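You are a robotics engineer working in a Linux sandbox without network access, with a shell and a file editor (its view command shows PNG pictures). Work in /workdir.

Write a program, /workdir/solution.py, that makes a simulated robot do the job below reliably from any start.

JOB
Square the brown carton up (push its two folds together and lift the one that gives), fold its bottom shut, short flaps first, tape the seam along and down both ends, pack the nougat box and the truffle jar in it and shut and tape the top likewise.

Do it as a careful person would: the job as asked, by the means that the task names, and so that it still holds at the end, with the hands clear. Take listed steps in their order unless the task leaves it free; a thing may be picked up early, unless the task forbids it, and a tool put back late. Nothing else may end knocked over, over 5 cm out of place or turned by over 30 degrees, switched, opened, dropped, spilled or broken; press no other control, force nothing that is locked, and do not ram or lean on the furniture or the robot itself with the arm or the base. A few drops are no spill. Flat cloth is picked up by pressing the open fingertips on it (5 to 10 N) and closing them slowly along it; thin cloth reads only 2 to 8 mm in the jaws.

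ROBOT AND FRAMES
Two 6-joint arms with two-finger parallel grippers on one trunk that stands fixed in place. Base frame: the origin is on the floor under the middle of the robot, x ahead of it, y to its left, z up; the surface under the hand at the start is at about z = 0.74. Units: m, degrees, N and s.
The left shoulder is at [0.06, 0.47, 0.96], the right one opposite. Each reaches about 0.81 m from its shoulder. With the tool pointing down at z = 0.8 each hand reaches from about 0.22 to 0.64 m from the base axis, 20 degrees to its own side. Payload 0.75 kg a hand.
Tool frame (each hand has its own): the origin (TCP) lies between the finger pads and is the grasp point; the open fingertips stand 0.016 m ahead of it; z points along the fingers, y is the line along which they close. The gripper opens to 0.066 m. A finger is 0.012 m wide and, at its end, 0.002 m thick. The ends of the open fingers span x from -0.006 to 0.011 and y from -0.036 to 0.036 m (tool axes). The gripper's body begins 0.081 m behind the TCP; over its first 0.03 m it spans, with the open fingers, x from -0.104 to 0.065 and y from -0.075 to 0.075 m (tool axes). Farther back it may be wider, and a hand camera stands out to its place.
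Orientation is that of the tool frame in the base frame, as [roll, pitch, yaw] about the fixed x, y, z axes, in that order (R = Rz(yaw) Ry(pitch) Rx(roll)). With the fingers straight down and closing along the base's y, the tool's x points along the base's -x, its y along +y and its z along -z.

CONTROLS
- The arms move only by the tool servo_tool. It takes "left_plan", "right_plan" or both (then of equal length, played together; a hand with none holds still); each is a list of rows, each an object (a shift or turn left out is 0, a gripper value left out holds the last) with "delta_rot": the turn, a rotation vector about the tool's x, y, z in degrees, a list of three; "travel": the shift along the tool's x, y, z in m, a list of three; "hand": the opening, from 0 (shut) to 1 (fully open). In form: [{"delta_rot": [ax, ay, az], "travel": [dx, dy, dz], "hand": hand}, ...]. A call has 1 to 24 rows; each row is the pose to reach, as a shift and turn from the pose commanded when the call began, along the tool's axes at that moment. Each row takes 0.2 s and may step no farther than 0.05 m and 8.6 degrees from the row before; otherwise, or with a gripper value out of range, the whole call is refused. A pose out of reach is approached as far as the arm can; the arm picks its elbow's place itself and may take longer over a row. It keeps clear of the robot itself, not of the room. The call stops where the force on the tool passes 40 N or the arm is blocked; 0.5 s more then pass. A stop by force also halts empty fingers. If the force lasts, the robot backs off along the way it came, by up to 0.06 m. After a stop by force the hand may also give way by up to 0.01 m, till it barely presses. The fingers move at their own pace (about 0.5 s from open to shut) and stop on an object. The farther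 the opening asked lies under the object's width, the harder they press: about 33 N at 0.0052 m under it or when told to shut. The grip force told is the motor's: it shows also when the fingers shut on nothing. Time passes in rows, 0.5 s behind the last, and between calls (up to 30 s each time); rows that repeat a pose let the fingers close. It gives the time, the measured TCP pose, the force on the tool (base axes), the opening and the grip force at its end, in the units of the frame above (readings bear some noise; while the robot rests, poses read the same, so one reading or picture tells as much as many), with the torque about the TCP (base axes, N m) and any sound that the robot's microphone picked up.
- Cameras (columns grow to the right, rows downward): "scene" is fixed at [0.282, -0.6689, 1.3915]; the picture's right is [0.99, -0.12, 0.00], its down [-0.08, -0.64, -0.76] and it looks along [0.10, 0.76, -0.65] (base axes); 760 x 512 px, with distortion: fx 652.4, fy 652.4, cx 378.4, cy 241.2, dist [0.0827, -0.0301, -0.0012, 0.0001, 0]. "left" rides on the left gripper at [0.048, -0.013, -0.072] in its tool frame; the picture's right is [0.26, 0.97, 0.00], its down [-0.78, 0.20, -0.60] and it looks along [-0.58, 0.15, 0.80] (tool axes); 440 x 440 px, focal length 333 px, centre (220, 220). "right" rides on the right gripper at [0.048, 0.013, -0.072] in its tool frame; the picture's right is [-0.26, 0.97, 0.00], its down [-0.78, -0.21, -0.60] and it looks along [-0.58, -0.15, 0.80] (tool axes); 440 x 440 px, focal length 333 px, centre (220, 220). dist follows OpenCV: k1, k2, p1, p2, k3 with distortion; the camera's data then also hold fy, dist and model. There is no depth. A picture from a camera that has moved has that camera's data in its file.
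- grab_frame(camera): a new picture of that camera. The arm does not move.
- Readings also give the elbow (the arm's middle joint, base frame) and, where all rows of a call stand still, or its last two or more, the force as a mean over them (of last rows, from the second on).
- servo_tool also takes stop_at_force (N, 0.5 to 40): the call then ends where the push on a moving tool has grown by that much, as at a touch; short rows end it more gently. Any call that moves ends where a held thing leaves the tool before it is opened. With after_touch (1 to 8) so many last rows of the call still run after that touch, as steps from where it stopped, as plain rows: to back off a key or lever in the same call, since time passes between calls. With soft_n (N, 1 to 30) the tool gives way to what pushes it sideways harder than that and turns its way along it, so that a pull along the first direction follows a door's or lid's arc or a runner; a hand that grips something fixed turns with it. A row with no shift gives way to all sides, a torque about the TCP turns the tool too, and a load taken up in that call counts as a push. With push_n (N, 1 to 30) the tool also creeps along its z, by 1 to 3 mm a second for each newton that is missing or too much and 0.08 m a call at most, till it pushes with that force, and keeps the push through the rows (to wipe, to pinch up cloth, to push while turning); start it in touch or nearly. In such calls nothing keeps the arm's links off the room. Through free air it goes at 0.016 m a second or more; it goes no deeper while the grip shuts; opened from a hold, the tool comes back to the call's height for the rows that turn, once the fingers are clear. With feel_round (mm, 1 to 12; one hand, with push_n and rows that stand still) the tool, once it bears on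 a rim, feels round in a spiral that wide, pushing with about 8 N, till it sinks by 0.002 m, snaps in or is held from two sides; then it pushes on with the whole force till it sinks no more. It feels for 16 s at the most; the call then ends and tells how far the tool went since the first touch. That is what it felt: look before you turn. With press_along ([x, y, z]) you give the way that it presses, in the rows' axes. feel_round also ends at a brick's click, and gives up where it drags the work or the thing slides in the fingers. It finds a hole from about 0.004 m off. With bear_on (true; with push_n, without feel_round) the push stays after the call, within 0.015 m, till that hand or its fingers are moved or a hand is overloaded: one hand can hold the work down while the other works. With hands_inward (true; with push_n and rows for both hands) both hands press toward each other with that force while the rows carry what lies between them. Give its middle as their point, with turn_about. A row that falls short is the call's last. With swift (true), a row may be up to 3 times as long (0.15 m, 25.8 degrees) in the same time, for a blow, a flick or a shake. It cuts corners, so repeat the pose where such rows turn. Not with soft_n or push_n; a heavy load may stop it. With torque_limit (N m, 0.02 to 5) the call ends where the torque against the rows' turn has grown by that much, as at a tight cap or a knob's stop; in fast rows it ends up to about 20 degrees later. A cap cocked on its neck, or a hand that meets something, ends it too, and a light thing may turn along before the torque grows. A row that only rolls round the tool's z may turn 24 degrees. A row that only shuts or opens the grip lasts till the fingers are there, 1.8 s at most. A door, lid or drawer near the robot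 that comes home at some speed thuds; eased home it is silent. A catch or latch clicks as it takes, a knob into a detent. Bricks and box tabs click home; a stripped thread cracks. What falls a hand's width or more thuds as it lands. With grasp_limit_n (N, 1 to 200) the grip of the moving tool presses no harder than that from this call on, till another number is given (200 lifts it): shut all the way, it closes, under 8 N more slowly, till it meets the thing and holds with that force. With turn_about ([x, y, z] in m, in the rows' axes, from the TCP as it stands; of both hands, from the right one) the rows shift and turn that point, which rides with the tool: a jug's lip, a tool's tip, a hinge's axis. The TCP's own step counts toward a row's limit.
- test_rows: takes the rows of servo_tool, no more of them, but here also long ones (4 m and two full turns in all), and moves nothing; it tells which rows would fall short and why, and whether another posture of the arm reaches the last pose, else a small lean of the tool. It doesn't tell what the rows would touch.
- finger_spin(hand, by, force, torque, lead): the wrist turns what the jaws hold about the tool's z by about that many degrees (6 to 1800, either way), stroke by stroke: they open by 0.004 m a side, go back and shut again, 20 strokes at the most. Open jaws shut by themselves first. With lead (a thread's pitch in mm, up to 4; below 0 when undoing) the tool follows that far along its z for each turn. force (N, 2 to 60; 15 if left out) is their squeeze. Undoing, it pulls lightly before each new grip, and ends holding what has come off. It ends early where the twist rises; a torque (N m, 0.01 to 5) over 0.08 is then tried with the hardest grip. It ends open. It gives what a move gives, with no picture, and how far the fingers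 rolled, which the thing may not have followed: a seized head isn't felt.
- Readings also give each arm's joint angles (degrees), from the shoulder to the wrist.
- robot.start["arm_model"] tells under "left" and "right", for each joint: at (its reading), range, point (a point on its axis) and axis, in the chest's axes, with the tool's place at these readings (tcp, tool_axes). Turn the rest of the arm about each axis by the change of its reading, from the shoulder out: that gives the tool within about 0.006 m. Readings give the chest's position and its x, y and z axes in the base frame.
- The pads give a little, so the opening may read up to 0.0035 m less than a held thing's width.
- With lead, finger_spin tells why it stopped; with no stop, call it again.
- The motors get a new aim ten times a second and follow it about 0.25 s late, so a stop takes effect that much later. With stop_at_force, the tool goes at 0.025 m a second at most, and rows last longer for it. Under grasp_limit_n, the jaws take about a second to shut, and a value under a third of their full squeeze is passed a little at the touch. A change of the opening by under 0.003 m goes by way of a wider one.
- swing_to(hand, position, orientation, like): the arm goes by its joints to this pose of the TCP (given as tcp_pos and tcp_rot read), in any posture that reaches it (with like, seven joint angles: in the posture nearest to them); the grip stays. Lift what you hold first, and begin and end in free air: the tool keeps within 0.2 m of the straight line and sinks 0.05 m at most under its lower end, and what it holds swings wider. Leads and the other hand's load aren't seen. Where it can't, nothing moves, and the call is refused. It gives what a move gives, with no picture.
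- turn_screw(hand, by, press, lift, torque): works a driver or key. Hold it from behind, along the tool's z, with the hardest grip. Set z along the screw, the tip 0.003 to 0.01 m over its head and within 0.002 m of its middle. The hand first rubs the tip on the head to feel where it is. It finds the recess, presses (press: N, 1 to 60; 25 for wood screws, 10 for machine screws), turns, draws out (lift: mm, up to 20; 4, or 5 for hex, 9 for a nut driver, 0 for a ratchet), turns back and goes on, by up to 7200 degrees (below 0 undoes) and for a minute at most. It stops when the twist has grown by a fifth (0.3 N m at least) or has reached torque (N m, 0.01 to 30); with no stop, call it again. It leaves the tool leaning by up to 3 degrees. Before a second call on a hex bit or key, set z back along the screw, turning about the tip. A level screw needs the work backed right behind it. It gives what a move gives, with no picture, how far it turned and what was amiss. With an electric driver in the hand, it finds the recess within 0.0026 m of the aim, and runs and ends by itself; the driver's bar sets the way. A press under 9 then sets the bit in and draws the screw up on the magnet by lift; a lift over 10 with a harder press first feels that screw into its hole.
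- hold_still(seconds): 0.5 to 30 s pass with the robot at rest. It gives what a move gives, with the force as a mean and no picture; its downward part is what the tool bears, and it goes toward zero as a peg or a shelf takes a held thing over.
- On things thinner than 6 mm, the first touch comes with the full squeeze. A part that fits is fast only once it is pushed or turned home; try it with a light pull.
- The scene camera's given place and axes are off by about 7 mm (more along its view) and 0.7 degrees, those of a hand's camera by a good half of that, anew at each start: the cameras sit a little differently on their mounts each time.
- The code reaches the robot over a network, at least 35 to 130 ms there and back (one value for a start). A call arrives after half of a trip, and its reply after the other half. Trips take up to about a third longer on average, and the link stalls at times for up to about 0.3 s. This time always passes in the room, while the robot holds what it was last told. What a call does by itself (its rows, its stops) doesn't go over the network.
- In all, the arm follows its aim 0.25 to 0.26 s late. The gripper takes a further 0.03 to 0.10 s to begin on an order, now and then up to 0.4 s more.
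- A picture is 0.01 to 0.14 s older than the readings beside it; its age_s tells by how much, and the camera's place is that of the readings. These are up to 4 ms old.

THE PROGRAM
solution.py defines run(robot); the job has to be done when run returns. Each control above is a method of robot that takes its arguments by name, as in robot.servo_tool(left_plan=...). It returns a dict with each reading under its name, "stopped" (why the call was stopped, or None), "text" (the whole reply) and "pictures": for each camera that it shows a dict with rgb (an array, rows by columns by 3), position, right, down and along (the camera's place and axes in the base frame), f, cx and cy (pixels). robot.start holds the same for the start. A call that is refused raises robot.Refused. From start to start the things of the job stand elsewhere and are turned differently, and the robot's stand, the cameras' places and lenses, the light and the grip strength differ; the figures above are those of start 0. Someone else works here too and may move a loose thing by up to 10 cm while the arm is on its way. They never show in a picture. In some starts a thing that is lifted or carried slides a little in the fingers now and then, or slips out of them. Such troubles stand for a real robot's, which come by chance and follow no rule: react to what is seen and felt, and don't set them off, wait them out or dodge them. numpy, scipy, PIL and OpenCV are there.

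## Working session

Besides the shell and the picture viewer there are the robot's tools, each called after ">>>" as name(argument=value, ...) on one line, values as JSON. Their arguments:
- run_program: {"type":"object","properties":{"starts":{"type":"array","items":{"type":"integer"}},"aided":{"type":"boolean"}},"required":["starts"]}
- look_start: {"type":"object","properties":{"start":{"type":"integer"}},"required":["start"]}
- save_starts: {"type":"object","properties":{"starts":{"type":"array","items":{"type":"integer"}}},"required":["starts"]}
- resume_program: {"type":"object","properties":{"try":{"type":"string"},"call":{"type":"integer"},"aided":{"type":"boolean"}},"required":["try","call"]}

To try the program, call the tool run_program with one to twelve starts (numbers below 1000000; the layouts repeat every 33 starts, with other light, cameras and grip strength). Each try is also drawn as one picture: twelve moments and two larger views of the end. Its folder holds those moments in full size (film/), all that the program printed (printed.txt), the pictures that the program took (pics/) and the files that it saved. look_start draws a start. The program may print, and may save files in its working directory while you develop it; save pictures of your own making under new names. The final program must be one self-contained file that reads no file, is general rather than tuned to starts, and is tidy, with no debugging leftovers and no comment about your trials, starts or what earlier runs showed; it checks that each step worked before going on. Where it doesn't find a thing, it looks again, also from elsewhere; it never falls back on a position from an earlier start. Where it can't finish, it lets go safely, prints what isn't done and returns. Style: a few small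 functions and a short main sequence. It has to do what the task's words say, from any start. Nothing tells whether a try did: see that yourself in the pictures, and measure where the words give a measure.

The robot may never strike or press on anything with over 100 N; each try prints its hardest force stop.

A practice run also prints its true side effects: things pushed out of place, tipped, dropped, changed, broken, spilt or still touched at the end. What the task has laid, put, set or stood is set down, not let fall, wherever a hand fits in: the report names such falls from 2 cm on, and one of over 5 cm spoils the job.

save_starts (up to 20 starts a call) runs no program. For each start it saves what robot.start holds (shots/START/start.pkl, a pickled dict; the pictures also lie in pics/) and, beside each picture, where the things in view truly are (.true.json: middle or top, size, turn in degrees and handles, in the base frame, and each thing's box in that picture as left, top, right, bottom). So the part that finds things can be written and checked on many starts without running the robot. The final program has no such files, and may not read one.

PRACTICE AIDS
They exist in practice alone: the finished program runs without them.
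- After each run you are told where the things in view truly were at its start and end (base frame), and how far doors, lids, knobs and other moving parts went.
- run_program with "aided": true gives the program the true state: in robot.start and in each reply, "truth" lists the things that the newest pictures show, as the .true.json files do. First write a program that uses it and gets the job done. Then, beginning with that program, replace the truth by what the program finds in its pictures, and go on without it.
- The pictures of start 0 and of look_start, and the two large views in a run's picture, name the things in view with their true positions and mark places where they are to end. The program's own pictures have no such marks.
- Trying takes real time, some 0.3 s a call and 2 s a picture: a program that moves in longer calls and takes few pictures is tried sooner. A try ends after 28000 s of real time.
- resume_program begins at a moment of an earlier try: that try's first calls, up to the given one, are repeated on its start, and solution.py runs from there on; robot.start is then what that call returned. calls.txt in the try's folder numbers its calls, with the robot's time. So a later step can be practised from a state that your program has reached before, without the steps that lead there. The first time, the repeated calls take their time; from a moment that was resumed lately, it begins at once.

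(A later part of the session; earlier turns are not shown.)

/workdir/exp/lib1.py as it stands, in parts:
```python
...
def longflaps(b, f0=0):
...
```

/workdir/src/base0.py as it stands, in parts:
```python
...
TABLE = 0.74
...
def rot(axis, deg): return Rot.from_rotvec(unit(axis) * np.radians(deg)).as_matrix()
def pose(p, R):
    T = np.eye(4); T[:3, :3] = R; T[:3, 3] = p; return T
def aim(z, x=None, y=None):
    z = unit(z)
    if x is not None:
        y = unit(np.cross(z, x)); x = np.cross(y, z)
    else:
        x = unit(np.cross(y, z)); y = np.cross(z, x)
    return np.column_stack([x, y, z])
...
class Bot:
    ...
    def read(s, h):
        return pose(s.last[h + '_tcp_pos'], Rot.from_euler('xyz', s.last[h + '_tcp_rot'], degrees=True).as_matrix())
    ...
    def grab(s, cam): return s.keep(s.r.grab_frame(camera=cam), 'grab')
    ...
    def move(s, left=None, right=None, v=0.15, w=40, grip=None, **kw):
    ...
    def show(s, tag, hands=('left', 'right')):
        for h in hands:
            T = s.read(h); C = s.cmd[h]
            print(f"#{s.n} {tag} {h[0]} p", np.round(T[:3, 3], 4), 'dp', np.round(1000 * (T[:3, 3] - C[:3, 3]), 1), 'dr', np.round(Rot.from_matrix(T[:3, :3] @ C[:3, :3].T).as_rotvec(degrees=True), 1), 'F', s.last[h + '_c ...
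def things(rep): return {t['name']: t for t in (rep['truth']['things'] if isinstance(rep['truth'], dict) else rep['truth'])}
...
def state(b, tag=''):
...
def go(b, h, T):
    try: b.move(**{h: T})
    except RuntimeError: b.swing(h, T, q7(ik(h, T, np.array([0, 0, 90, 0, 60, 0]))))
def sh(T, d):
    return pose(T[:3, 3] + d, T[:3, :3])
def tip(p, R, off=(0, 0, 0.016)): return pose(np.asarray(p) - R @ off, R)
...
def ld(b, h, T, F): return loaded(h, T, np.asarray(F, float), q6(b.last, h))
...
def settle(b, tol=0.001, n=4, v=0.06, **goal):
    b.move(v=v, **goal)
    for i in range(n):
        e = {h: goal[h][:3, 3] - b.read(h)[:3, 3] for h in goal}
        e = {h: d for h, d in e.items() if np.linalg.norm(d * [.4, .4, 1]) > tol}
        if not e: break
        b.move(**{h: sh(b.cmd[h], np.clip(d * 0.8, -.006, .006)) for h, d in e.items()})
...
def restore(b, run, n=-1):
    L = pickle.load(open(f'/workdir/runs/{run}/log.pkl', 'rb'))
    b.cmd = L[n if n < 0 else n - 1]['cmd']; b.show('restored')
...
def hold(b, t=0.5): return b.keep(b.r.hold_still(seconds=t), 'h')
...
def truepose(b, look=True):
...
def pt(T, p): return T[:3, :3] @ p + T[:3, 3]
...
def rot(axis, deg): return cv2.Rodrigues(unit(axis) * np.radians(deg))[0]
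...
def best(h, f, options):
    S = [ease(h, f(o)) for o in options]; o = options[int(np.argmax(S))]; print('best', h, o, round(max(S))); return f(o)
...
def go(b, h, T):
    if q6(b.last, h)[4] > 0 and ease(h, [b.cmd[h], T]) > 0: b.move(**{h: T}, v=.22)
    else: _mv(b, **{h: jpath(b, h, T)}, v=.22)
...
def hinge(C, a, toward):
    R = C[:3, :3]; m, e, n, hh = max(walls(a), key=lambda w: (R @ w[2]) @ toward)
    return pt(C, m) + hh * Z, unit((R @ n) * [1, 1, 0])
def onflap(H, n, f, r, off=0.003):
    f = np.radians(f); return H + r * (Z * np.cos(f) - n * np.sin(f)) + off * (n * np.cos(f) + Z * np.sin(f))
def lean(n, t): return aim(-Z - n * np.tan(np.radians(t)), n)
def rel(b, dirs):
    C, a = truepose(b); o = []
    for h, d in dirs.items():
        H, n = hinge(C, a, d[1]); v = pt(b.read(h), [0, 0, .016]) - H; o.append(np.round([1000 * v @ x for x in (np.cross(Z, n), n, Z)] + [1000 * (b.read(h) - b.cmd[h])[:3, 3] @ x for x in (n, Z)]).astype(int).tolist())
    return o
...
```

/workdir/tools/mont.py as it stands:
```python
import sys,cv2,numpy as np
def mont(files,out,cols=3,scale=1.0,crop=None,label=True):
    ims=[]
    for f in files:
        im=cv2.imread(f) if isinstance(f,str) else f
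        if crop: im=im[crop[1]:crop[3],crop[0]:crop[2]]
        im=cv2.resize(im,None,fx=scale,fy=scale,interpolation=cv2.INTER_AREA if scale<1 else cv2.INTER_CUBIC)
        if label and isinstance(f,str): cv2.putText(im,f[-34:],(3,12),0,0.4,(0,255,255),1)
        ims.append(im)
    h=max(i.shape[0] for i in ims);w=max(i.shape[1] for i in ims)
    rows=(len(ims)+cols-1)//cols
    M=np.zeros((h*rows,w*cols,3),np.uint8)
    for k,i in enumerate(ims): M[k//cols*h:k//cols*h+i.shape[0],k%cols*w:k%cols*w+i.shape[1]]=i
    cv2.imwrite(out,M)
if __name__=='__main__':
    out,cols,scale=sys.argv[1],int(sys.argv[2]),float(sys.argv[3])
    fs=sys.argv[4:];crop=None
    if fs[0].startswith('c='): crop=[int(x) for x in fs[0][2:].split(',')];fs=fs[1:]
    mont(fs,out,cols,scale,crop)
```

```bash
cd /workdir && cat >> exp/lib1.py <<'E'
def flip(b, goal, F=6):
    b.grab('scene'); C, a = truepose(b); c0 = C[:3, 3]; k = hinge(C, a, Y)[1]; N = {'left': k, 'right': -k}
    def plan(h, o):
        n = N[h]; out = []
        for s in np.linspace(0, 1, 19):
            Q = rot(k, -180 * s); R = Q @ rot(k, o[1]) @ aim(-n, Z * o[0]) @ rot(Y, -o[0] * 25 * np.cos(np.pi * s))
            low = min((Q @ (np.cross(k, Z) * x + Z * z))[2] for x in (-.103, .103) for z in (-.0915, .082))
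            out.append(tip(np.r_[c0[:2] + s * (goal - c0[:2]), TABLE - low + .025] + n * .0735, R, (0, 0, .016)))
        a, e = sh(out[0], -.025 * Z), sh(out[-1], -.025 * Z)
        return [sh(a, n * .04 + .06 * Z), sh(a, n * .03), a] + out + [e, sh(e, n * .04), sh(e, n * .05 + .06 * Z)]
    P = {h: best(h, lambda o: plan(h, o), [(c, r) for c in (1, -1) for r in (-20, -10, 0, 10, 20)]) for h in N}
    b.move(grip={'left': .7, 'right': .7})
    for h in P: go(b, h, P[h][0])
    settle(b, .003, **{h: P[h][1] for h in P})
    for i, j in ((2, 3), (3, 4), (4, 13), (13, 22), (22, 23)):
        b.move(v=.05 if j - i == 1 else .1, **{h: [ld(b, h, T, -N[h] * F) for T in P[h][i:j]] for h in P}); state(b, f'turn {j}'); b.grab('scene')
    b.move(v=0.05, **{h: P[h][-2] for h in P}); state(b, 'released'); b.move(**{h: P[h][-1] for h in P})
def flare(b):
    b.grab('scene'); C, a = truepose(b); HN = {'left': hinge(C, a, Y), 'right': hinge(C, a, -Y)}
    def P(h, f, F=0, r=.055, off=-.003):
        H, n = HN[h]; return ld(b, h, tip(onflap(H, n, f, r, off), lean(n, 15), (.003, 0, .016)), F * onflap(0, n, f, 0, 1))
    for h in HN: b.move(**{h: sh(b.cmd[h], .1 * Z)}); go(b, h, sh(P(h, 0, 0, .13), .02 * HN[h][1]))
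    b.move(**{h: P(h, 0, 0, .1, -.022) for h in HN}); b.move(**{h: P(h, 0, 0, .05, -.022) for h in HN}); f0 = 0
    for f in (-30, -60, -90, -110):
        b.move(v=.05, **{h: [P(h, x, 4) for x in np.linspace(f0, f, 5)[1:]] for h in HN}); f0 = f; state(b, f'f {f} {rel(b, HN)}')
        if f == -90: b.grab('scene')
    hold(b, 4); b.move(v=.05, **{h: [P(h, x) for x in (-90, -70, -50, -30)] for h in HN}); b.move(**{h: sh(b.cmd[h], .08 * Z) for h in HN}); state(b); b.grab('scene')
E
cat > exp/e20.py <<'E'
def main(b):
    restore(b, '042_start26', 16); b.move(left=sh(b.cmd['left'], [0.05, .15, .03]))
    flip(b, np.array([.385, 0])); print('RESUME', b.n); flare(b)
E
cat src/base0.py exp/lib1.py exp/e20.py > solution.py
```

```text
(no output)
```

>>> resume_program(try="runs/042_start26", call=283, aided=true)

```text
start 26: the program ran to its end; ended at 461 s after 36 calls; force stops 0; side effects: none; picture: runs/043_start26/film.png
truly, at the start (base frame, m): brown carton middle [0.455, 0.02, 0.742], turned -90.0 degrees; nougat box middle [0.508, 0.251, 0.757], turned -147.0 degrees; brown carton inside top [0.41, 0.02, 0.813], turned -90.0 degrees; truffle jar middle [0.363, -0.264, 0.776], turned -54.0 degrees; brown carton back bottom flap middle [0.369, -0.12, 0.751], turned to 0.0 degrees (shut 90.0, open 0.0); brown carton left bottom flap middle [0.373, 0.05, 0.748], turned to 0.0 degrees (shut 90.0, open 0.0); brown carton front bottom flap middle [0.369, 0.02, 0.742], turned to 0.0 degrees (shut 90.0, open 0.0); brown carton left wall middle [0.455, 0.05, 0.748], turned to 2.0 degrees (shut 90.0, open 0.0); brown carton back wall middle [0.455, -0.12, 0.751], turned to 178.0 degrees (shut 90.0, open 0.0); brown carton right wall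 middle [0.455, -0.15, 0.744], turned to 2.0 degrees (shut 90.0, open 0.0); brown carton left top flap middle [0.537, 0.05, 0.748], turned to 0.0 degrees (shut 90.0, open 0.0); brown carton back top flap middle [0.541, -0.12, 0.751], turned to 0.0 degrees (shut 90.0, open 0.0); brown carton right top flap middle [0.537, -0.15, 0.744], turned to -0.0 degrees (shut 90.0, open 0.0); brown carton front top flap middle [0.541, 0.02, 0.742], turned to 0.0 degrees (shut 90.0, open 0.0); red tape gun middle [0.489, -0.416, 0.769], turned 10.0 degrees
truly, at the end (base frame, m): brown carton middle [0.333, -0.014, 0.792], turned -19.0 degrees; nougat box middle [0.451, 0.496, 0.757], turned -178.0 degrees; truffle jar middle [0.332, -0.545, 0.776], turned -56.0 degrees; brown carton front top flap middle [0.333, -0.015, 0.879], turned to 1.3 degrees (shut 90.0, open 0.0); brown carton back top flap middle [0.288, -0.151, 0.879], turned to -1.5 degrees (shut 90.0, open 0.0); brown carton right top flap middle [0.407, -0.115, 0.875], turned to -0.0 degrees (shut 90.0, open 0.0); brown carton left top flap middle [0.214, -0.05, 0.875], turned to -0.0 degrees (shut 90.0, open 0.0); brown carton back wall middle [0.288, -0.151, 0.792], turned to 90.3 degrees (shut 90.0, open 0.0); brown carton right wall middle [0.407, -0.115, 0.792], turned to 89.7 degrees (shut 90.0, open 0.0); brown carton left wall middle [0.214, -0.05, 0.792], turned to 89.7 degrees (shut 90.0, open 0.0); brown carton right bottom flap middle [0.373, -0.104, 0.746], turned to 89.9 degrees (shut 90.0, open 0.0); brown carton front bottom flap middle [0.322, -0.048, 0.742], turned to 90.2 degrees (shut 90.0, open 0.0); brown carton back bottom flap middle [0.299, -0.117, 0.742], turned to 90.0 degrees (shut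 90.0, open 0.0); brown carton left bottom flap middle [0.248, -0.061, 0.746], turned to 89.9 degrees (shut 90.0, open 0.0); red tape gun middle [0.485, -0.411, 0.769], turned -8.0 degrees
truly, parts that move: brown carton back bottom flap turns from 90 (shut) to 0 (open) degrees: 0 at the start, 0 to 90.2 on the way, 90 at the end; brown carton left bottom flap turns from 90 (shut) to 0 (open) degrees: 0 at the start, 0 to 90 on the way, 89.9 at the end; brown carton front bottom flap turns from 90 (shut) to 0 (open) degrees: 0 at the start, 0 to 90.3 on the way, 90.2 at the end; brown carton left wall turns from 90 (shut) to 0 (open) degrees: 2 at the start, 2 to 89.7 on the way, 89.7 at the end; brown carton back wall turns from 90 (shut) to 0 (open) degrees: 178 at the start, 90.3 to 178 on the way, 90.3 at the end; brown carton right wall turns from 90 (shut) to 0 (open) degrees: 2 at the start, 2 to 89.7 on the way, 89.7 at the end; brown carton left top flap turns from 90 (shut) to 0 (open) degrees: 0 at the start, 0 to 0 on the way, -0 at the end; brown carton back top flap turns from 90 (shut) to 0 (open) degrees: 0 at the start, -1.6 to 0.5 on the way, -1.5 at the end
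```

```bash
cd /workdir && d=$(ls -d runs/* | tail -1); cut -c1-220 $d/out.txt | head -50; python3 tools/mont.py view/a.jpg 4 .8 c=60,40,560,440 $(ls $d/pics/*scene.png | tail -n 8)
```

```text
#0 restored l p [0.2695 0.1135 0.9665] dp [-1.4 -0.4 -3.8] dr [-0.  -0.3 -0.1] F [3.4, -3.5, -1.5] gap 0.066
#0 restored r p [ 0.4249 -0.4209  0.9087] dp [-7.8  7.3 -8.2] dr [0.4 1.1 0.6] F [0.5, 0.7, -6.0] gap 0.0458
best left (1, -20) 14
best right (1, 20) 6
#9 t=424 turn 3 Bb=90 Bf=90 Bl=90 Br=90 a=89.7 ([0.429, 0.05, 0.861], 156.0, 90) 
#11 t=426 turn 4 Bb=90 Bf=90 Bl=90 Br=90 a=89.7 ([0.43, 0.05, 0.871], 156.0, 89) 
#13 t=429 turn 13 Bb=90 Bf=90 Bl=90 Br=90 a=89.7 ([0.397, 0.07, 0.878], -121.0, 90) 
#15 t=432 turn 22 Bb=90 Bf=90 Br=90 Tf=1 a=89.7 ([0.413, 0.071, 0.817], -24.0, 86) 
#17 t=433 turn 23 Bb=90 Bf=90 Br=90 Tf=1 a=89.7 ([0.41, 0.072, 0.8], -24.0, 88) 
#19 t=436 released Bb=90 Bf=90 Br=90 Tf=1 a=89.7 ([0.406, 0.07, 0.792], -24.0, 90) 
RESUME 20
#28 t=448 f -30 [[23, 84, 36, -3, -10], [2, -29, 39, -4, -5]] Bb=90 Bf=90 Br=90 Tb=-1 Tf=1 a=89.7 ([0.394, 0.018, 0.793], -33.0, 90) 
#29 t=449 f -60 [[27, 110, -1, -3, -4], [4, -17, 22, -3, -4]] Bb=90 Bf=90 Br=90 Tb=-1 Tf=1 a=89.7 ([0.388, 0.008, 0.815], -33.0, 100) 
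#30 t=451 f -90 [[27, 120, -33, -3, 5], [6, -18, 7, -5, 6]] Bb=90 Bf=90 Br=89 Tb=-1 Tf=1 a=89.7 ([0.383, 0.001, 0.828], -33.0, 105) 
#32 t=452 f -110 [[27, 117, -53, 0, 5], [6, -22, -10, -4, 6]] Bb=90 Bf=90 Bl=89 Br=89 Tb=-1 Tf=1 a=89.7 ([0.382, -0.001, 0.83], -33.0, 106) 
#35 t=460  Bb=90 Bf=90 Bl=89 Br=89 Tb=-1 Tf=1 a=89.7 ([0.333, -0.014, 0.792], -19.0, 90) 
```

View /workdir/view/a.jpg

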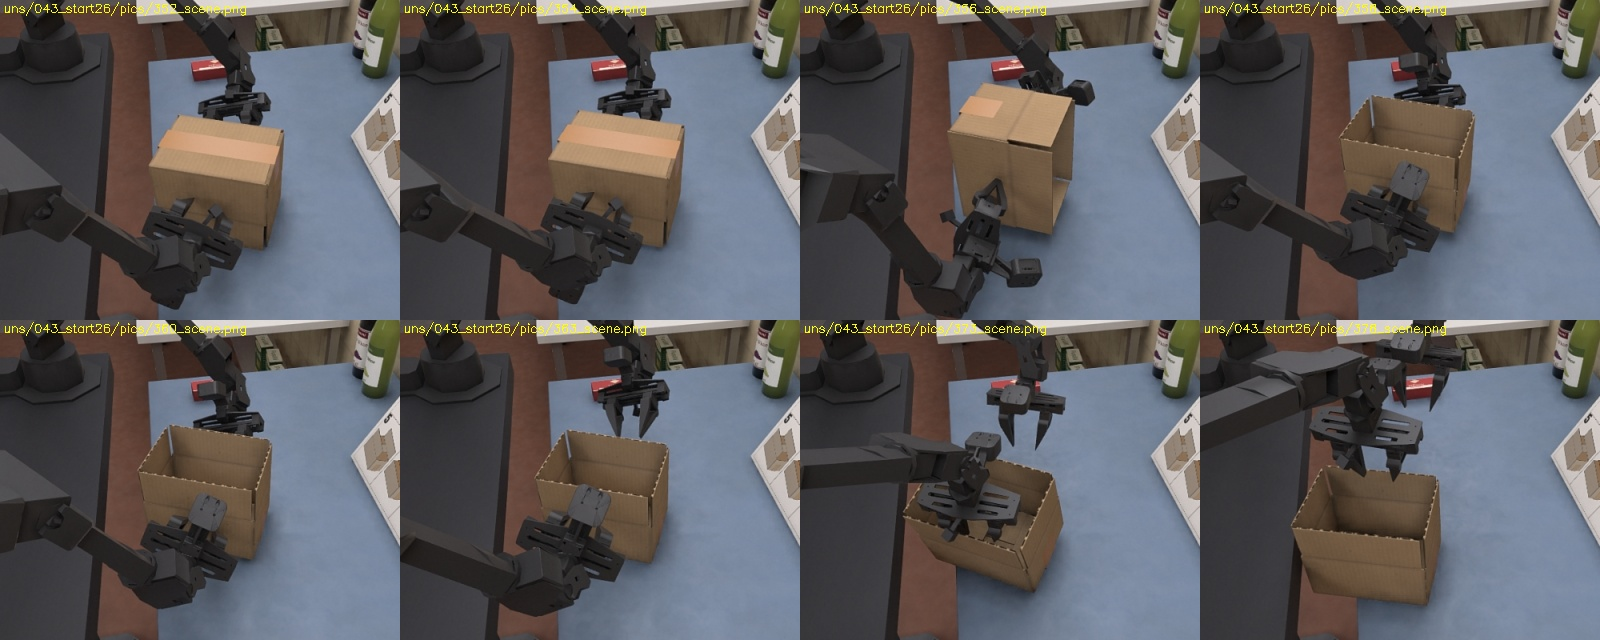

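```bash
cd /workdir && python3 - <<'E'
exec(open('/workdir/src/base0.py').read())
L=pickle.load(open('/workdir/runs/043_start26/log.pkl','rb'))
for l in L[20:29]:
    if l['kind']!='grab':
        c=things(l)['brown carton']
        print(l['n'],[(l[h+'_tcp_pos'],np.round(1000*(l[h+'_tcp_pos']-l['cmd'][h][:3,3])).tolist(),l[h+'_contact_force']) for h in('left','right')],c['centre'],c['yaw'],c['tilt'],[x for x in l['text'].split('\n') if not x.startswith(('left','right','chest','t:','stops'))])
E
```

```text
22 [([0.4355, 0.126, 0.9777], [-3.0, -1.0, -11.0], [-0.3, -1.8, -4.5]), ([0.3272, -0.1199, 0.8861], [-4.0, 7.0, -2.0], [4.7, 4.6, -5.6])] [0.406, 0.07, 0.792] -24.0 90 []
23 [([0.4092, 0.0853, 0.9905], [-4.0, -1.0, 1.0], [-9.5, 8.2, -2.6]), ([0.3272, -0.1203, 0.8861], [-4.0, 7.0, -2.0], [5.0, 3.2, -5.8])] [0.406, 0.07, 0.792] -24.0 90 []
24 [([0.4095, 0.0853, 0.9905], [-4.0, -1.0, 1.0], [-7.8, 7.4, -2.1]), ([0.3242, -0.1224, 0.9818], [-7.0, 5.0, -7.0], [0.0, -0.3, -5.8])] [0.406, 0.07, 0.792] -24.0 90 []
25 [([0.4097, 0.0853, 0.9906], [-3.0, -1.0, 2.0], [-6.5, 6.3, -2.8]), ([0.3349, -0.0758, 0.9894], [-6.0, 2.0, 0.0], [-5.2, -7.8, -4.1])] [0.406, 0.07, 0.792] -24.0 90 []
26 [([0.4347, 0.0903, 0.9614], [37.0, 40.0, 2.0], [-2.5, 23.5, 0.3]), ([0.363, -0.0556, 0.9575], [6.0, -13.0, -1.0], [-12.0, -25.1, -3.6])] [0.406, 0.07, 0.792] -24.0 90 []
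27 [([0.4411, 0.09, 0.917], [44.0, 39.0, 8.0], [6.6, 14.8, 4.7]), ([0.3693, -0.0543, 0.9119], [12.0, -12.0, 3.0], [-3.1, -13.0, 2.7])] [0.406, 0.069, 0.793] -24.0 90 []
28 [([0.4221, 0.1038, 0.8945], [-3.0, -1.0, -10.0], [10.7, -8.3, -0.4]), ([0.3329, -0.0832, 0.8979], [-5.0, 7.0, -5.0], [7.8, 10.4, -0.8])] [0.394, 0.018, 0.793] -33.0 90 []
29 [([0.4271, 0.1184, 0.8797], [-2.0, -2.0, -4.0], [5.7, -4.9, 0.0]), ([0.3228, -0.1021, 0.8795], [-5.0, 7.0, -4.0], [6.0, 8.6, 0.3])] [0.388, 0.008, 0.815] -33.0 100 []
```

```bash
cd /workdir && python3 - <<'E'
s=open('exp/lib1.py').read()
s=s.replace("lean(n, 15), (.003, 0, .016))","lean(n, 35) @ rot(Z, 180 * (h == 'left')), (.002, 0, .016))")
s=s.replace("P(h, 0, 0, .1, -.022) for h in HN}); b.move(**{h: P(h, 0, 0, .05, -.022) for h in HN})","P(h, 0, 0, .095, -.028) for h in HN}); settle(b, .002, **{h: P(h, 0, 0, .058, -.028) for h in HN})")
open('exp/lib1.py','w').write(s)
E
cat > exp/e20.py <<'E'
def main(b):
    restore(b, '043_start26', 20); flare(b)
E
cat src/base0.py exp/lib1.py exp/e20.py > solution.py
```

```text
(no output)
```

>>> resume_program(try="runs/043_start26", call=303, aided=true)

```text
start 26: the program ran to its end; ended at 468 s after 21 calls; force stops 0; side effects: none; picture: runs/044_start26/film.png
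truly, at the start (base frame, m): brown carton middle [0.455, 0.02, 0.742], turned -90.0 degrees; nougat box middle [0.508, 0.251, 0.757], turned -147.0 degrees; brown carton inside top [0.41, 0.02, 0.813], turned -90.0 degrees; truffle jar middle [0.363, -0.264, 0.776], turned -54.0 degrees; brown carton back bottom flap middle [0.369, -0.12, 0.751], turned to 0.0 degrees (shut 90.0, open 0.0); brown carton left bottom flap middle [0.373, 0.05, 0.748], turned to 0.0 degrees (shut 90.0, open 0.0); brown carton front bottom flap middle [0.369, 0.02, 0.742], turned to 0.0 degrees (shut 90.0, open 0.0); brown carton left wall middle [0.455, 0.05, 0.748], turned to 2.0 degrees (shut 90.0, open 0.0); brown carton back wall middle [0.455, -0.12, 0.751], turned to 178.0 degrees (shut 90.0, open 0.0); brown carton right wall middle [0.455, -0.15, 0.744], turned to 2.0 degrees (shut 90.0, open 0.0); brown carton left top flap middle [0.537, 0.05, 0.748], turned to 0.0 degrees (shut 90.0, open 0.0); brown carton back top flap middle [0.541, -0.12, 0.751], turned to 0.0 degrees (shut 90.0, open 0.0); brown carton right top flap middle [0.537, -0.15, 0.744], turned to -0.0 degrees (shut 90.0, open 0.0); brown carton front top flap middle [0.541, 0.02, 0.742], turned to 0.0 degrees (shut 90.0, open 0.0); red tape gun middle [0.489, -0.416, 0.769], turned 10.0 degrees
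truly, at the end (base frame, m): brown carton middle [0.402, 0.07, 0.792], turned -23.0 degrees; nougat box middle [0.451, 0.496, 0.757], turned -178.0 degrees; brown carton inside top [0.374, 0.004, 0.748], turned -23.0 degrees; truffle jar middle [0.332, -0.545, 0.776], turned -56.0 degrees; brown carton front top flap middle [0.414, 0.099, 0.86], turned to -61.8 degrees (shut 90.0, open 0.0); brown carton back top flap middle [0.333, -0.092, 0.859], turned to -63.6 degrees (shut 90.0, open 0.0); brown carton left top flap middle [0.28, 0.044, 0.875], turned to -0.0 degrees (shut 90.0, open 0.0); brown carton right top flap middle [0.468, -0.036, 0.875], turned to -0.0 degrees (shut 90.0, open 0.0); brown carton back wall middle [0.346, -0.062, 0.792], turned to 90.3 degrees (shut 90.0, open 0.0); brown carton left wall middle [0.28, 0.044, 0.792], turned to 89.7 degrees (shut 90.0, open 0.0); brown carton right wall middle [0.467, -0.036, 0.792], turned to 89.7 degrees (shut 90.0, open 0.0); brown carton front bottom flap middle [0.388, 0.037, 0.742], turned to 90.2 degrees (shut 90.0, open 0.0); brown carton back bottom flap middle [0.36, -0.029, 0.742], turned to 90.0 degrees (shut 90.0, open 0.0); brown carton left bottom flap middle [0.313, 0.03, 0.746], turned to 89.9 degrees (shut 90.0, open 0.0); brown carton right bottom flap middle [0.435, -0.022, 0.746], turned to 89.9 degrees (shut 90.0, open 0.0); red tape gun middle [0.485, -0.411, 0.769], turned -8.0 degrees
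truly, parts that move: brown carton back bottom flap turns from 90 (shut) to 0 (open) degrees: 0 at the start, 0 to 90.2 on the way, 90 at the end; brown carton left bottom flap turns from 90 (shut) to 0 (open) degrees: 0 at the start, 0 to 90 on the way, 89.9 at the end; brown carton front bottom flap turns from 90 (shut) to 0 (open) degrees: 0 at the start, 0 to 90.3 on the way, 90.2 at the end; brown carton left wall turns from 90 (shut) to 0 (open) degrees: 2 at the start, 2 to 89.7 on the way, 89.7 at the end; brown carton back wall turns from 90 (shut) to 0 (open) degrees: 178 at the start, 90.3 to 178 on the way, 90.3 at the end; brown carton right wall turns from 90 (shut) to 0 (open) degrees: 2 at the start, 2 to 89.7 on the way, 89.7 at the end; brown carton left top flap turns from 90 (shut) to 0 (open) degrees: 0 at the start, 0 to 0 on the way, -0 at the end; brown carton back top flap turns from 90 (shut) to 0 (open) degrees: 0 at the start, -110.1 to 0.5 on the way, -63.6 at the end
```

```bash
cd /workdir && d=$(ls -d runs/* | tail -1); cut -c1-220 $d/out.txt | head -50; python3 tools/mont.py view/a.jpg 4 .8 c=60,40,560,440 $(ls $d/pics/*scene.png | tail -n 8)
```

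```text
#0 restored l p [0.4372 0.1244 0.8804] dp [-1.3 -2.8 -8. ] dr [-0.3  0.3  0.2] F [9.1, -4.0, -5.7] gap 0.046
#0 restored r p [ 0.3277 -0.1195  0.8862] dp [-3.8  7.7 -2.2] dr [-0.1  0.2  0.3] F [5.7, 4.6, -6.9] gap 0.0458
#13 t=456 f -30 [[0, 20, 45, -21, 2], [-3, 19, 45, -9, 1]] Bb=90 Bf=90 Br=89 Tb=-38 Tf=-37 a=89.7 ([0.405, 0.07, 0.792], -24.0, 90) 
#14 t=457 f -60 [[0, 36, 33, -22, 10], [-6, 38, 30, -10, 5]] Bb=90 Bf=90 Br=89 Tb=-63 Tf=-53 a=89.7 ([0.402, 0.07, 0.792], -23.0, 90) 
#15 t=458 f -90 [[-4, 51, 7, -9, 11], [-6, 45, 10, -9, 11]] Bb=90 Bf=90 Br=89 Tb=-87 Tf=-86 a=89.7 ([0.402, 0.07, 0.792], -23.0, 90) 
#17 t=459 f -110 [[-5, 49, -12, -3, 11], [-5, 44, -10, -7, 9]] Bb=90 Bf=90 Bl=89 Br=89 Tb=-109 Tf=-106 a=89.7 ([0.402, 0.07, 0.792], -23.0, 90) 
#20 t=468  Bb=90 Bf=90 Bl=89 Br=89 Tb=-63 Tf=-61 a=89.7 ([0.402, 0.07, 0.792], -23.0, 90) 
```

View /workdir/view/a.jpg

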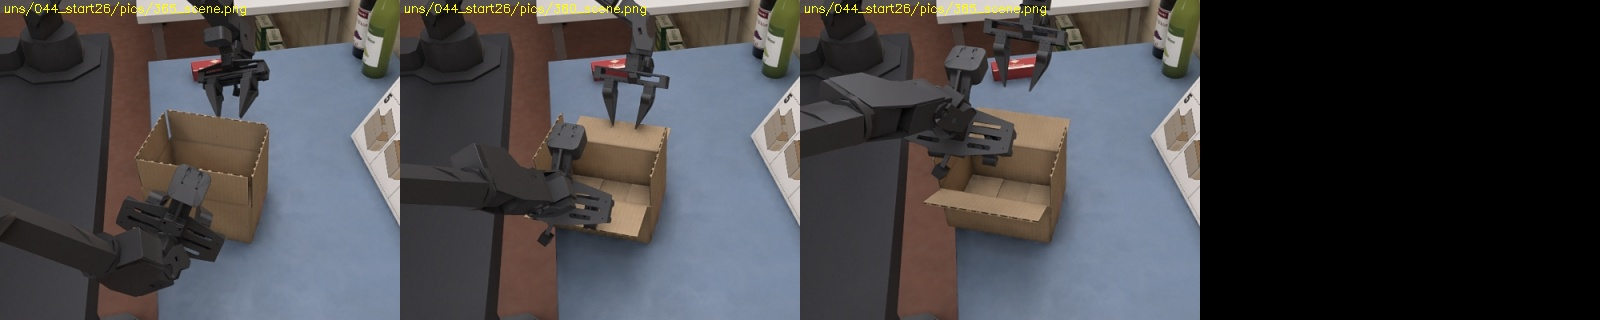

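```bash
cd /workdir && cat > exp/e21.py <<'E'
def carry(b, h, A, B, op):
    b.move(grip={h: 1}); go(b, h, sh(A, .1 * Z)); settle(b, .002, **{h: sh(A, .04 * Z)}); settle(b, .002, **{h: A}); b.move(grip={h: 0}); b.show('got', [h])
    b.move(**{h: sh(A, (.99 - A[2, 3]) * Z)}); go(b, h, sh(B, (.99 - B[2, 3]) * Z)); settle(b, .002, **{h: sh(B, .05 * Z)}); settle(b, .002, n=2, **{h: B}); b.show('put', [h]); state(b); b.grab('scene')
    b.move(grip={h: op}); b.move(**{h: sh(b.cmd[h], .2 * Z)}, v=.1); b.grab(h); b.move(**{h: sh(b.cmd[h], [0, .25 if h == 'left' else -.25, 0])})
def where(b):
    b.grab('scene'); C, a = truepose(b); T = things(b.log[-1]); print([(n, np.round(1000 * pt(np.linalg.inv(C), np.array(T[n]['centre']))), T[n]['tilt']) for n in ('nougat box', 'truffle jar') if n in T])
def main(b):
    restore(b, '044_start26', 20); b.move(left=sh(b.cmd['left'], [0, .2, 0]), right=sh(b.cmd['right'], [0, -.2, 0])); b.grab('scene'); C, a = truepose(b); c = C[:3, 3] * [1, 1, 0]
    n = hinge(C, a, Y)[1]; s = np.cross(Z, n)
    carry(b, 'left', pose([.451, .496, .769], lean(rot(Z, -178) @ X, 12)), pose(c - .027 * n + .779 * Z, rot(s, 8) @ lean(s, 12)), .9)
    b.grab('scene'); C, a = truepose(b); c = C[:3, 3] * [1, 1, 0]
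    carry(b, 'right', pose([.332, -.545, .802], lean(-X, 12)), pose(c + .033 * n + .807 * Z, lean(-n, 12)), 1)
    where(b); print('RESUME', b.n); C, a = truepose(b)
    HN = {'left': hinge(C, a, -X), 'right': hinge(C, a, X)}
    R = {'left': lean(s, 32), 'right': rot(n, 10) @ lean(-n, 30)}
    def P(h, f, r, F=0, off=.003):
        H, m = HN[h]
        return ld(b, h, tip(onflap(H, m, f, r, off), R[h], (np.interp(f, [0, 90], [-.006 * (h == 'left'), .006]), 0, .016)), -F * onflap(0, m, f, 0, 1))
    b.move(grip={'left': 1, 'right': 0})
    for h in HN: go(b, h, P(h, 0, .11, 0, .025))
    b.move(**{h: P(h, 0, .055, 0, .02) for h in HN}); f0 = 0
    for f in (50, 100, 115):
        b.move(v=.05, **{h: [P(h, x, .052, 4) for x in np.linspace(f0, f, 8)] for h in HN}); f0 = f; state(b, f'f {f} {rel(b, HN)}')
    b.grab('scene'); b.move(v=.05, **{h: [P(h, x, .052) for x in (90, 70, 50, 40)] for h in HN}); b.move(**{h: sh(P(h, 60, .028), .012 * Z) for h in HN}); f0 = 60
    for f, t, F in ((100, 0, 4), (140, 6, 8), (100, 0, 2), (70, 0, 0)):
        b.move(v=.05, **{h: [P(h, x, .028, F) for x in np.linspace(f0, f, 8)[1:]] for h in HN}); f0 = f; state(b, f'f {f} {rel(b, HN)}')
        if t: hold(b, t); b.grab('scene')
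    b.move(**{h: sh(b.cmd[h], .08 * Z) for h in HN}); b.move(left=sh(b.cmd['left'], [0, .2, 0]), right=sh(b.cmd['right'], [0, -.2, 0])); state(b); where(b); print('RESUME', b.n)
    longflaps(b, -55); b.grab('scene')
E
cat src/base0.py exp/lib1.py exp/e21.py > solution.py
```

```text
(no output)
```

>>> resume_program(try="runs/044_start26", call=323, aided=true)

```text
start 26: the program ran to its end; ended at 574 s after 73 calls; force stops 1, the hardest at 40 N; side effects: order back top is still touched; order front top is still touched; picture: runs/045_start26/film.png
truly, at the start (base frame, m): brown carton middle [0.455, 0.02, 0.742], turned -90.0 degrees; nougat box middle [0.508, 0.251, 0.757], turned -147.0 degrees; brown carton inside top [0.41, 0.02, 0.813], turned -90.0 degrees; truffle jar middle [0.363, -0.264, 0.776], turned -54.0 degrees; brown carton back bottom flap middle [0.369, -0.12, 0.751], turned to 0.0 degrees (shut 90.0, open 0.0); brown carton left bottom flap middle [0.373, 0.05, 0.748], turned to 0.0 degrees (shut 90.0, open 0.0); brown carton front bottom flap middle [0.369, 0.02, 0.742], turned to 0.0 degrees (shut 90.0, open 0.0); brown carton left wall middle [0.455, 0.05, 0.748], turned to 2.0 degrees (shut 90.0, open 0.0); brown carton back wall middle [0.455, -0.12, 0.751], turned to 178.0 degrees (shut 90.0, open 0.0); brown carton right wall middle [0.455, -0.15, 0.744], turned to 2.0 degrees (shut 90.0, open 0.0); brown carton left top flap middle [0.537, 0.05, 0.748], turned to 0.0 degrees (shut 90.0, open 0.0); brown carton back top flap middle [0.541, -0.12, 0.751], turned to 0.0 degrees (shut 90.0, open 0.0); brown carton right top flap middle [0.537, -0.15, 0.744], turned to -0.0 degrees (shut 90.0,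 open 0.0); brown carton front top flap middle [0.541, 0.02, 0.742], turned to 0.0 degrees (shut 90.0, open 0.0); red tape gun middle [0.489, -0.416, 0.769], turned 10.0 degrees
truly, at the end (base frame, m): brown carton middle [0.406, 0.07, 0.792], turned -21.0 degrees; nougat box middle [0.374, -0.016, 0.764], turned 157.0 degrees; brown carton inside top [0.38, 0.003, 0.748], turned -21.0 degrees; brown carton front top flap middle [0.401, 0.057, 0.876], turned to 23.1 degrees (shut 90.0, open 0.0); brown carton back top flap middle [0.363, -0.043, 0.87], turned to 39.9 degrees (shut 90.0, open 0.0); brown carton left top flap middle [0.319, 0.026, 0.842], turned to 85.3 degrees (shut 90.0, open 0.0); brown carton back wall middle [0.355, -0.065, 0.792], turned to 90.4 degrees (shut 90.0, open 0.0); brown carton right top flap middle [0.442, -0.021, 0.842], turned to 86.0 degrees (shut 90.0, open 0.0); brown carton front bottom flap middle [0.393, 0.036, 0.742], turned to 90.1 degrees (shut 90.0, open 0.0); brown carton back bottom flap middle [0.368, -0.031, 0.742], turned to 90.0 degrees (shut 90.0, open 0.0); brown carton right wall middle [0.476, -0.034, 0.792], turned to 89.6 degrees (shut 90.0, open 0.0); brown carton left bottom flap middle [0.319, 0.026, 0.745], turned to 89.8 degrees (shut 90.0, open 0.0); brown carton right bottom flap middle [0.442, -0.021, 0.745], turned to 89.8 degrees (shut 90.0, open 0.0); red tape gun middle [0.485, -0.411, 0.769], turned -8.0 degrees; leaflet middle [0.824, -0.05, 0.873], turned -90.0 degrees
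truly, parts that move: brown carton back bottom flap turns from 90 (shut) to 0 (open) degrees: 0 at the start, 0 to 90.1 on the way, 90 at the end; brown carton left bottom flap turns from 90 (shut) to 0 (open) degrees: 0 at the start, 0 to 89.9 on the way, 89.8 at the end; brown carton front bottom flap turns from 90 (shut) to 0 (open) degrees: 0 at the start, 0 to 90.2 on the way, 90.1 at the end; brown carton left wall turns from 90 (shut) to 0 (open) degrees: 2 at the start, 2 to 89.7 on the way, 89.6 at the end; brown carton back wall turns from 90 (shut) to 0 (open) degrees: 178 at the start, 90.3 to 178 on the way, 90.4 at the end; brown carton right wall turns from 90 (shut) to 0 (open) degrees: 2 at the start, 2 to 89.7 on the way, 89.6 at the end; brown carton left top flap turns from 90 (shut) to 0 (open) degrees: 0 at the start, 0 to 138.1 on the way, 85.3 at the end; brown carton back top flap turns from 90 (shut) to 0 (open) degrees: 0 at the start, -110.1 to 40.1 on the way, 39.9 at the end
```

```bash
cd /workdir && d=$(ls -d runs/* | tail -1); cut -c1-220 $d/out.txt | sed 's/B[bflr]=[0-9]* //g' | head -50; python3 tools/mont.py view/a.jpg 5 .75 c=60,20,500,440 $(ls $d/pics/*.png | tail -n 12 | sed '3d;11d')
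```

```text
#0 restored l p [0.4183 0.1001 0.9712] dp [ -1.8  -2.1 -12.7] dr [ 0.3  1.  -0.1] F [1.9, -1.1, -4.8] gap 0.046
#0 restored r p [ 0.3289 -0.0883  0.9741] dp [ -6.4   2.9 -12. ] dr [-1.2  0.5  0.4] F [1.0, 0.7, -5.9] gap 0.0458
#10 got l p [0.4512 0.4923 0.7683] dp [ 0.2 -3.7 -0.7] dr [-1.1 -0.6  0.3] F [1.3, 0.5, 4.2] gap 0.0499
#15 put l p [ 0.3635 -0.0218  0.7809] dp [ 0.2 -1.   1.9] dr [ 0.1 -0.2 -0.1] F [-1.8, 3.1, 0.9] gap 0.0497
#15 t=491  Tb=-63 Tf=-61 a=89.7 ([0.402, 0.07, 0.792], -23.0, 90) 
#30 got r p [ 0.3311 -0.5414  0.8016] dp [0.5 9.4 1.5] dr [ 1.  -0.5  0.3] F [-1.9, 1.8, 3.9] gap 0.0506
#40 put r p [0.3787 0.0326 0.8054] dp [-8.4 11.5 -0.1] dr [ 0.1 -0.1  0.4] F [7.1, 13.4, 4.1] gap 0.0506
#40 t=524  Tb=-63 Tf=-61 a=89.7 ([0.394, 0.066, 0.792], -21.0, 90) 
[('nougat box', array([ 1., 20., 28.]), 0), ('truffle jar', array([ -1., -34.,  12.]), 0)]
RESUME 46
#51 t=540 f 50 [[-1, -34, 34, 10, 1], [3, -34, 27, 15, -3]] Tb=-63 Tf=-61 Tl=51 Tr=61 a=89.7 ([0.393, 0.065, 0.792], -21.0, 90) 
#52 t=541 f 100 [[2, -52, -3, 2, 6], [6, -43, 1, 5, 12]] Tb=-63 Tf=-61 Tl=103 Tr=97 a=89.7 ([0.393, 0.065, 0.792], -21.0, 90) 
#53 t=542 f 115 [[1, -55, -15, -6, 8], [8, -44, -13, -4, 9]] Tb=-63 Tf=-61 Tl=114 Tr=114 a=89.7 ([0.393, 0.065, 0.792], -21.0, 90) 
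#57 t=547 f 100 [[0, -32, 2, -1, 7], [9, -34, 2, -10, 9]] Tb=-63 Tf=-61 Tl=102 Tr=97 a=89.7 ([0.393, 0.065, 0.792], -21.0, 90) 
#58 t=549 f 140 [[0, -26, -16, -14, 11], [5, -22, -22, -30, 3]] Tb=-63 Tf=-61 Tl=138 Tr=142 a=89.7 ([0.393, 0.065, 0.792], -21.0, 90) 
#61 t=557 f 100 [[-3, -33, -9, 0, -7], [9, -35, -13, -10, -10]] Tb=-63 Tf=-61 Tl=121 Tr=119 a=89.7 ([0.393, 0.065, 0.792], -21.0, 90) 
#62 t=558 f 70 [[-4, -32, 6, -2, -8], [7, -38, -1, -14, -16]] Tb=-63 Tf=-61 Tl=94 Tr=101 a=89.7 ([0.393, 0.065, 0.792], -21.0, 90) 
#64 t=561  Tb=-63 Tf=-61 Tl=82 Tr=85 a=89.7 ([0.393, 0.065, 0.792], -21.0, 90) 
[('nougat box', array([ 0., 19., 28.]), 0), ('truffle jar', array([ -2., -34.,  12.]), 0)]
RESUME 65
STOPPED 72 stopped in row 16 (right hand): the force on the tool passed its limit at 40 N (the readings are from after the stop); the commanded pose is now the measured one
#73 stop l p [0.4077 0.067  0.8899] dp [0. 0. 0.] dr [0. 0. 0.] F [7.3, -2.4, -3.6] gap 0.066
#73 stop r p [ 0.3542 -0.0495  0.8918] dp [0. 0. 0.] dr [0. 0. 0.] F [3.3, 5.6, -2.6] gap 0.066
   longflaps(b, -55); b.grab('scene')
    ~~~~~~~~~^^^^^^^^
  File "solution.py", line 346, in longflaps
    b.move(v=.05, **{h: [P(h, x, .055, 60, np.clip(x / 10, 0, 5)) for x in np.linspace(f0 - 10, 90, 12)] for h in HN}); state(b, 'long'); hold(b, 4)
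    ~~~~~~^^^^^^^^^^^^^^^^^^^^^^^^^^^^^^^^^^^^^^^^^^^^^^^^^^^^^^^^^^^^^^^^^^^^^^^^^^^^^^^^^^^^^^^^^^^^^^^^^^^^^^^^^^^^
  File "solution.py", line 132, in _move
    return _mv(s, left, right, **kw)
  File "solution.py", line 68, in move
    if 'stop_at_force' not in kw: s.grab('scene'); s.show('stop'); raise ValueError('stopped')
                                                                   ^^^^^^^^^^^^^^^^^^^^^^^^^^^
ValueError: stopped
```

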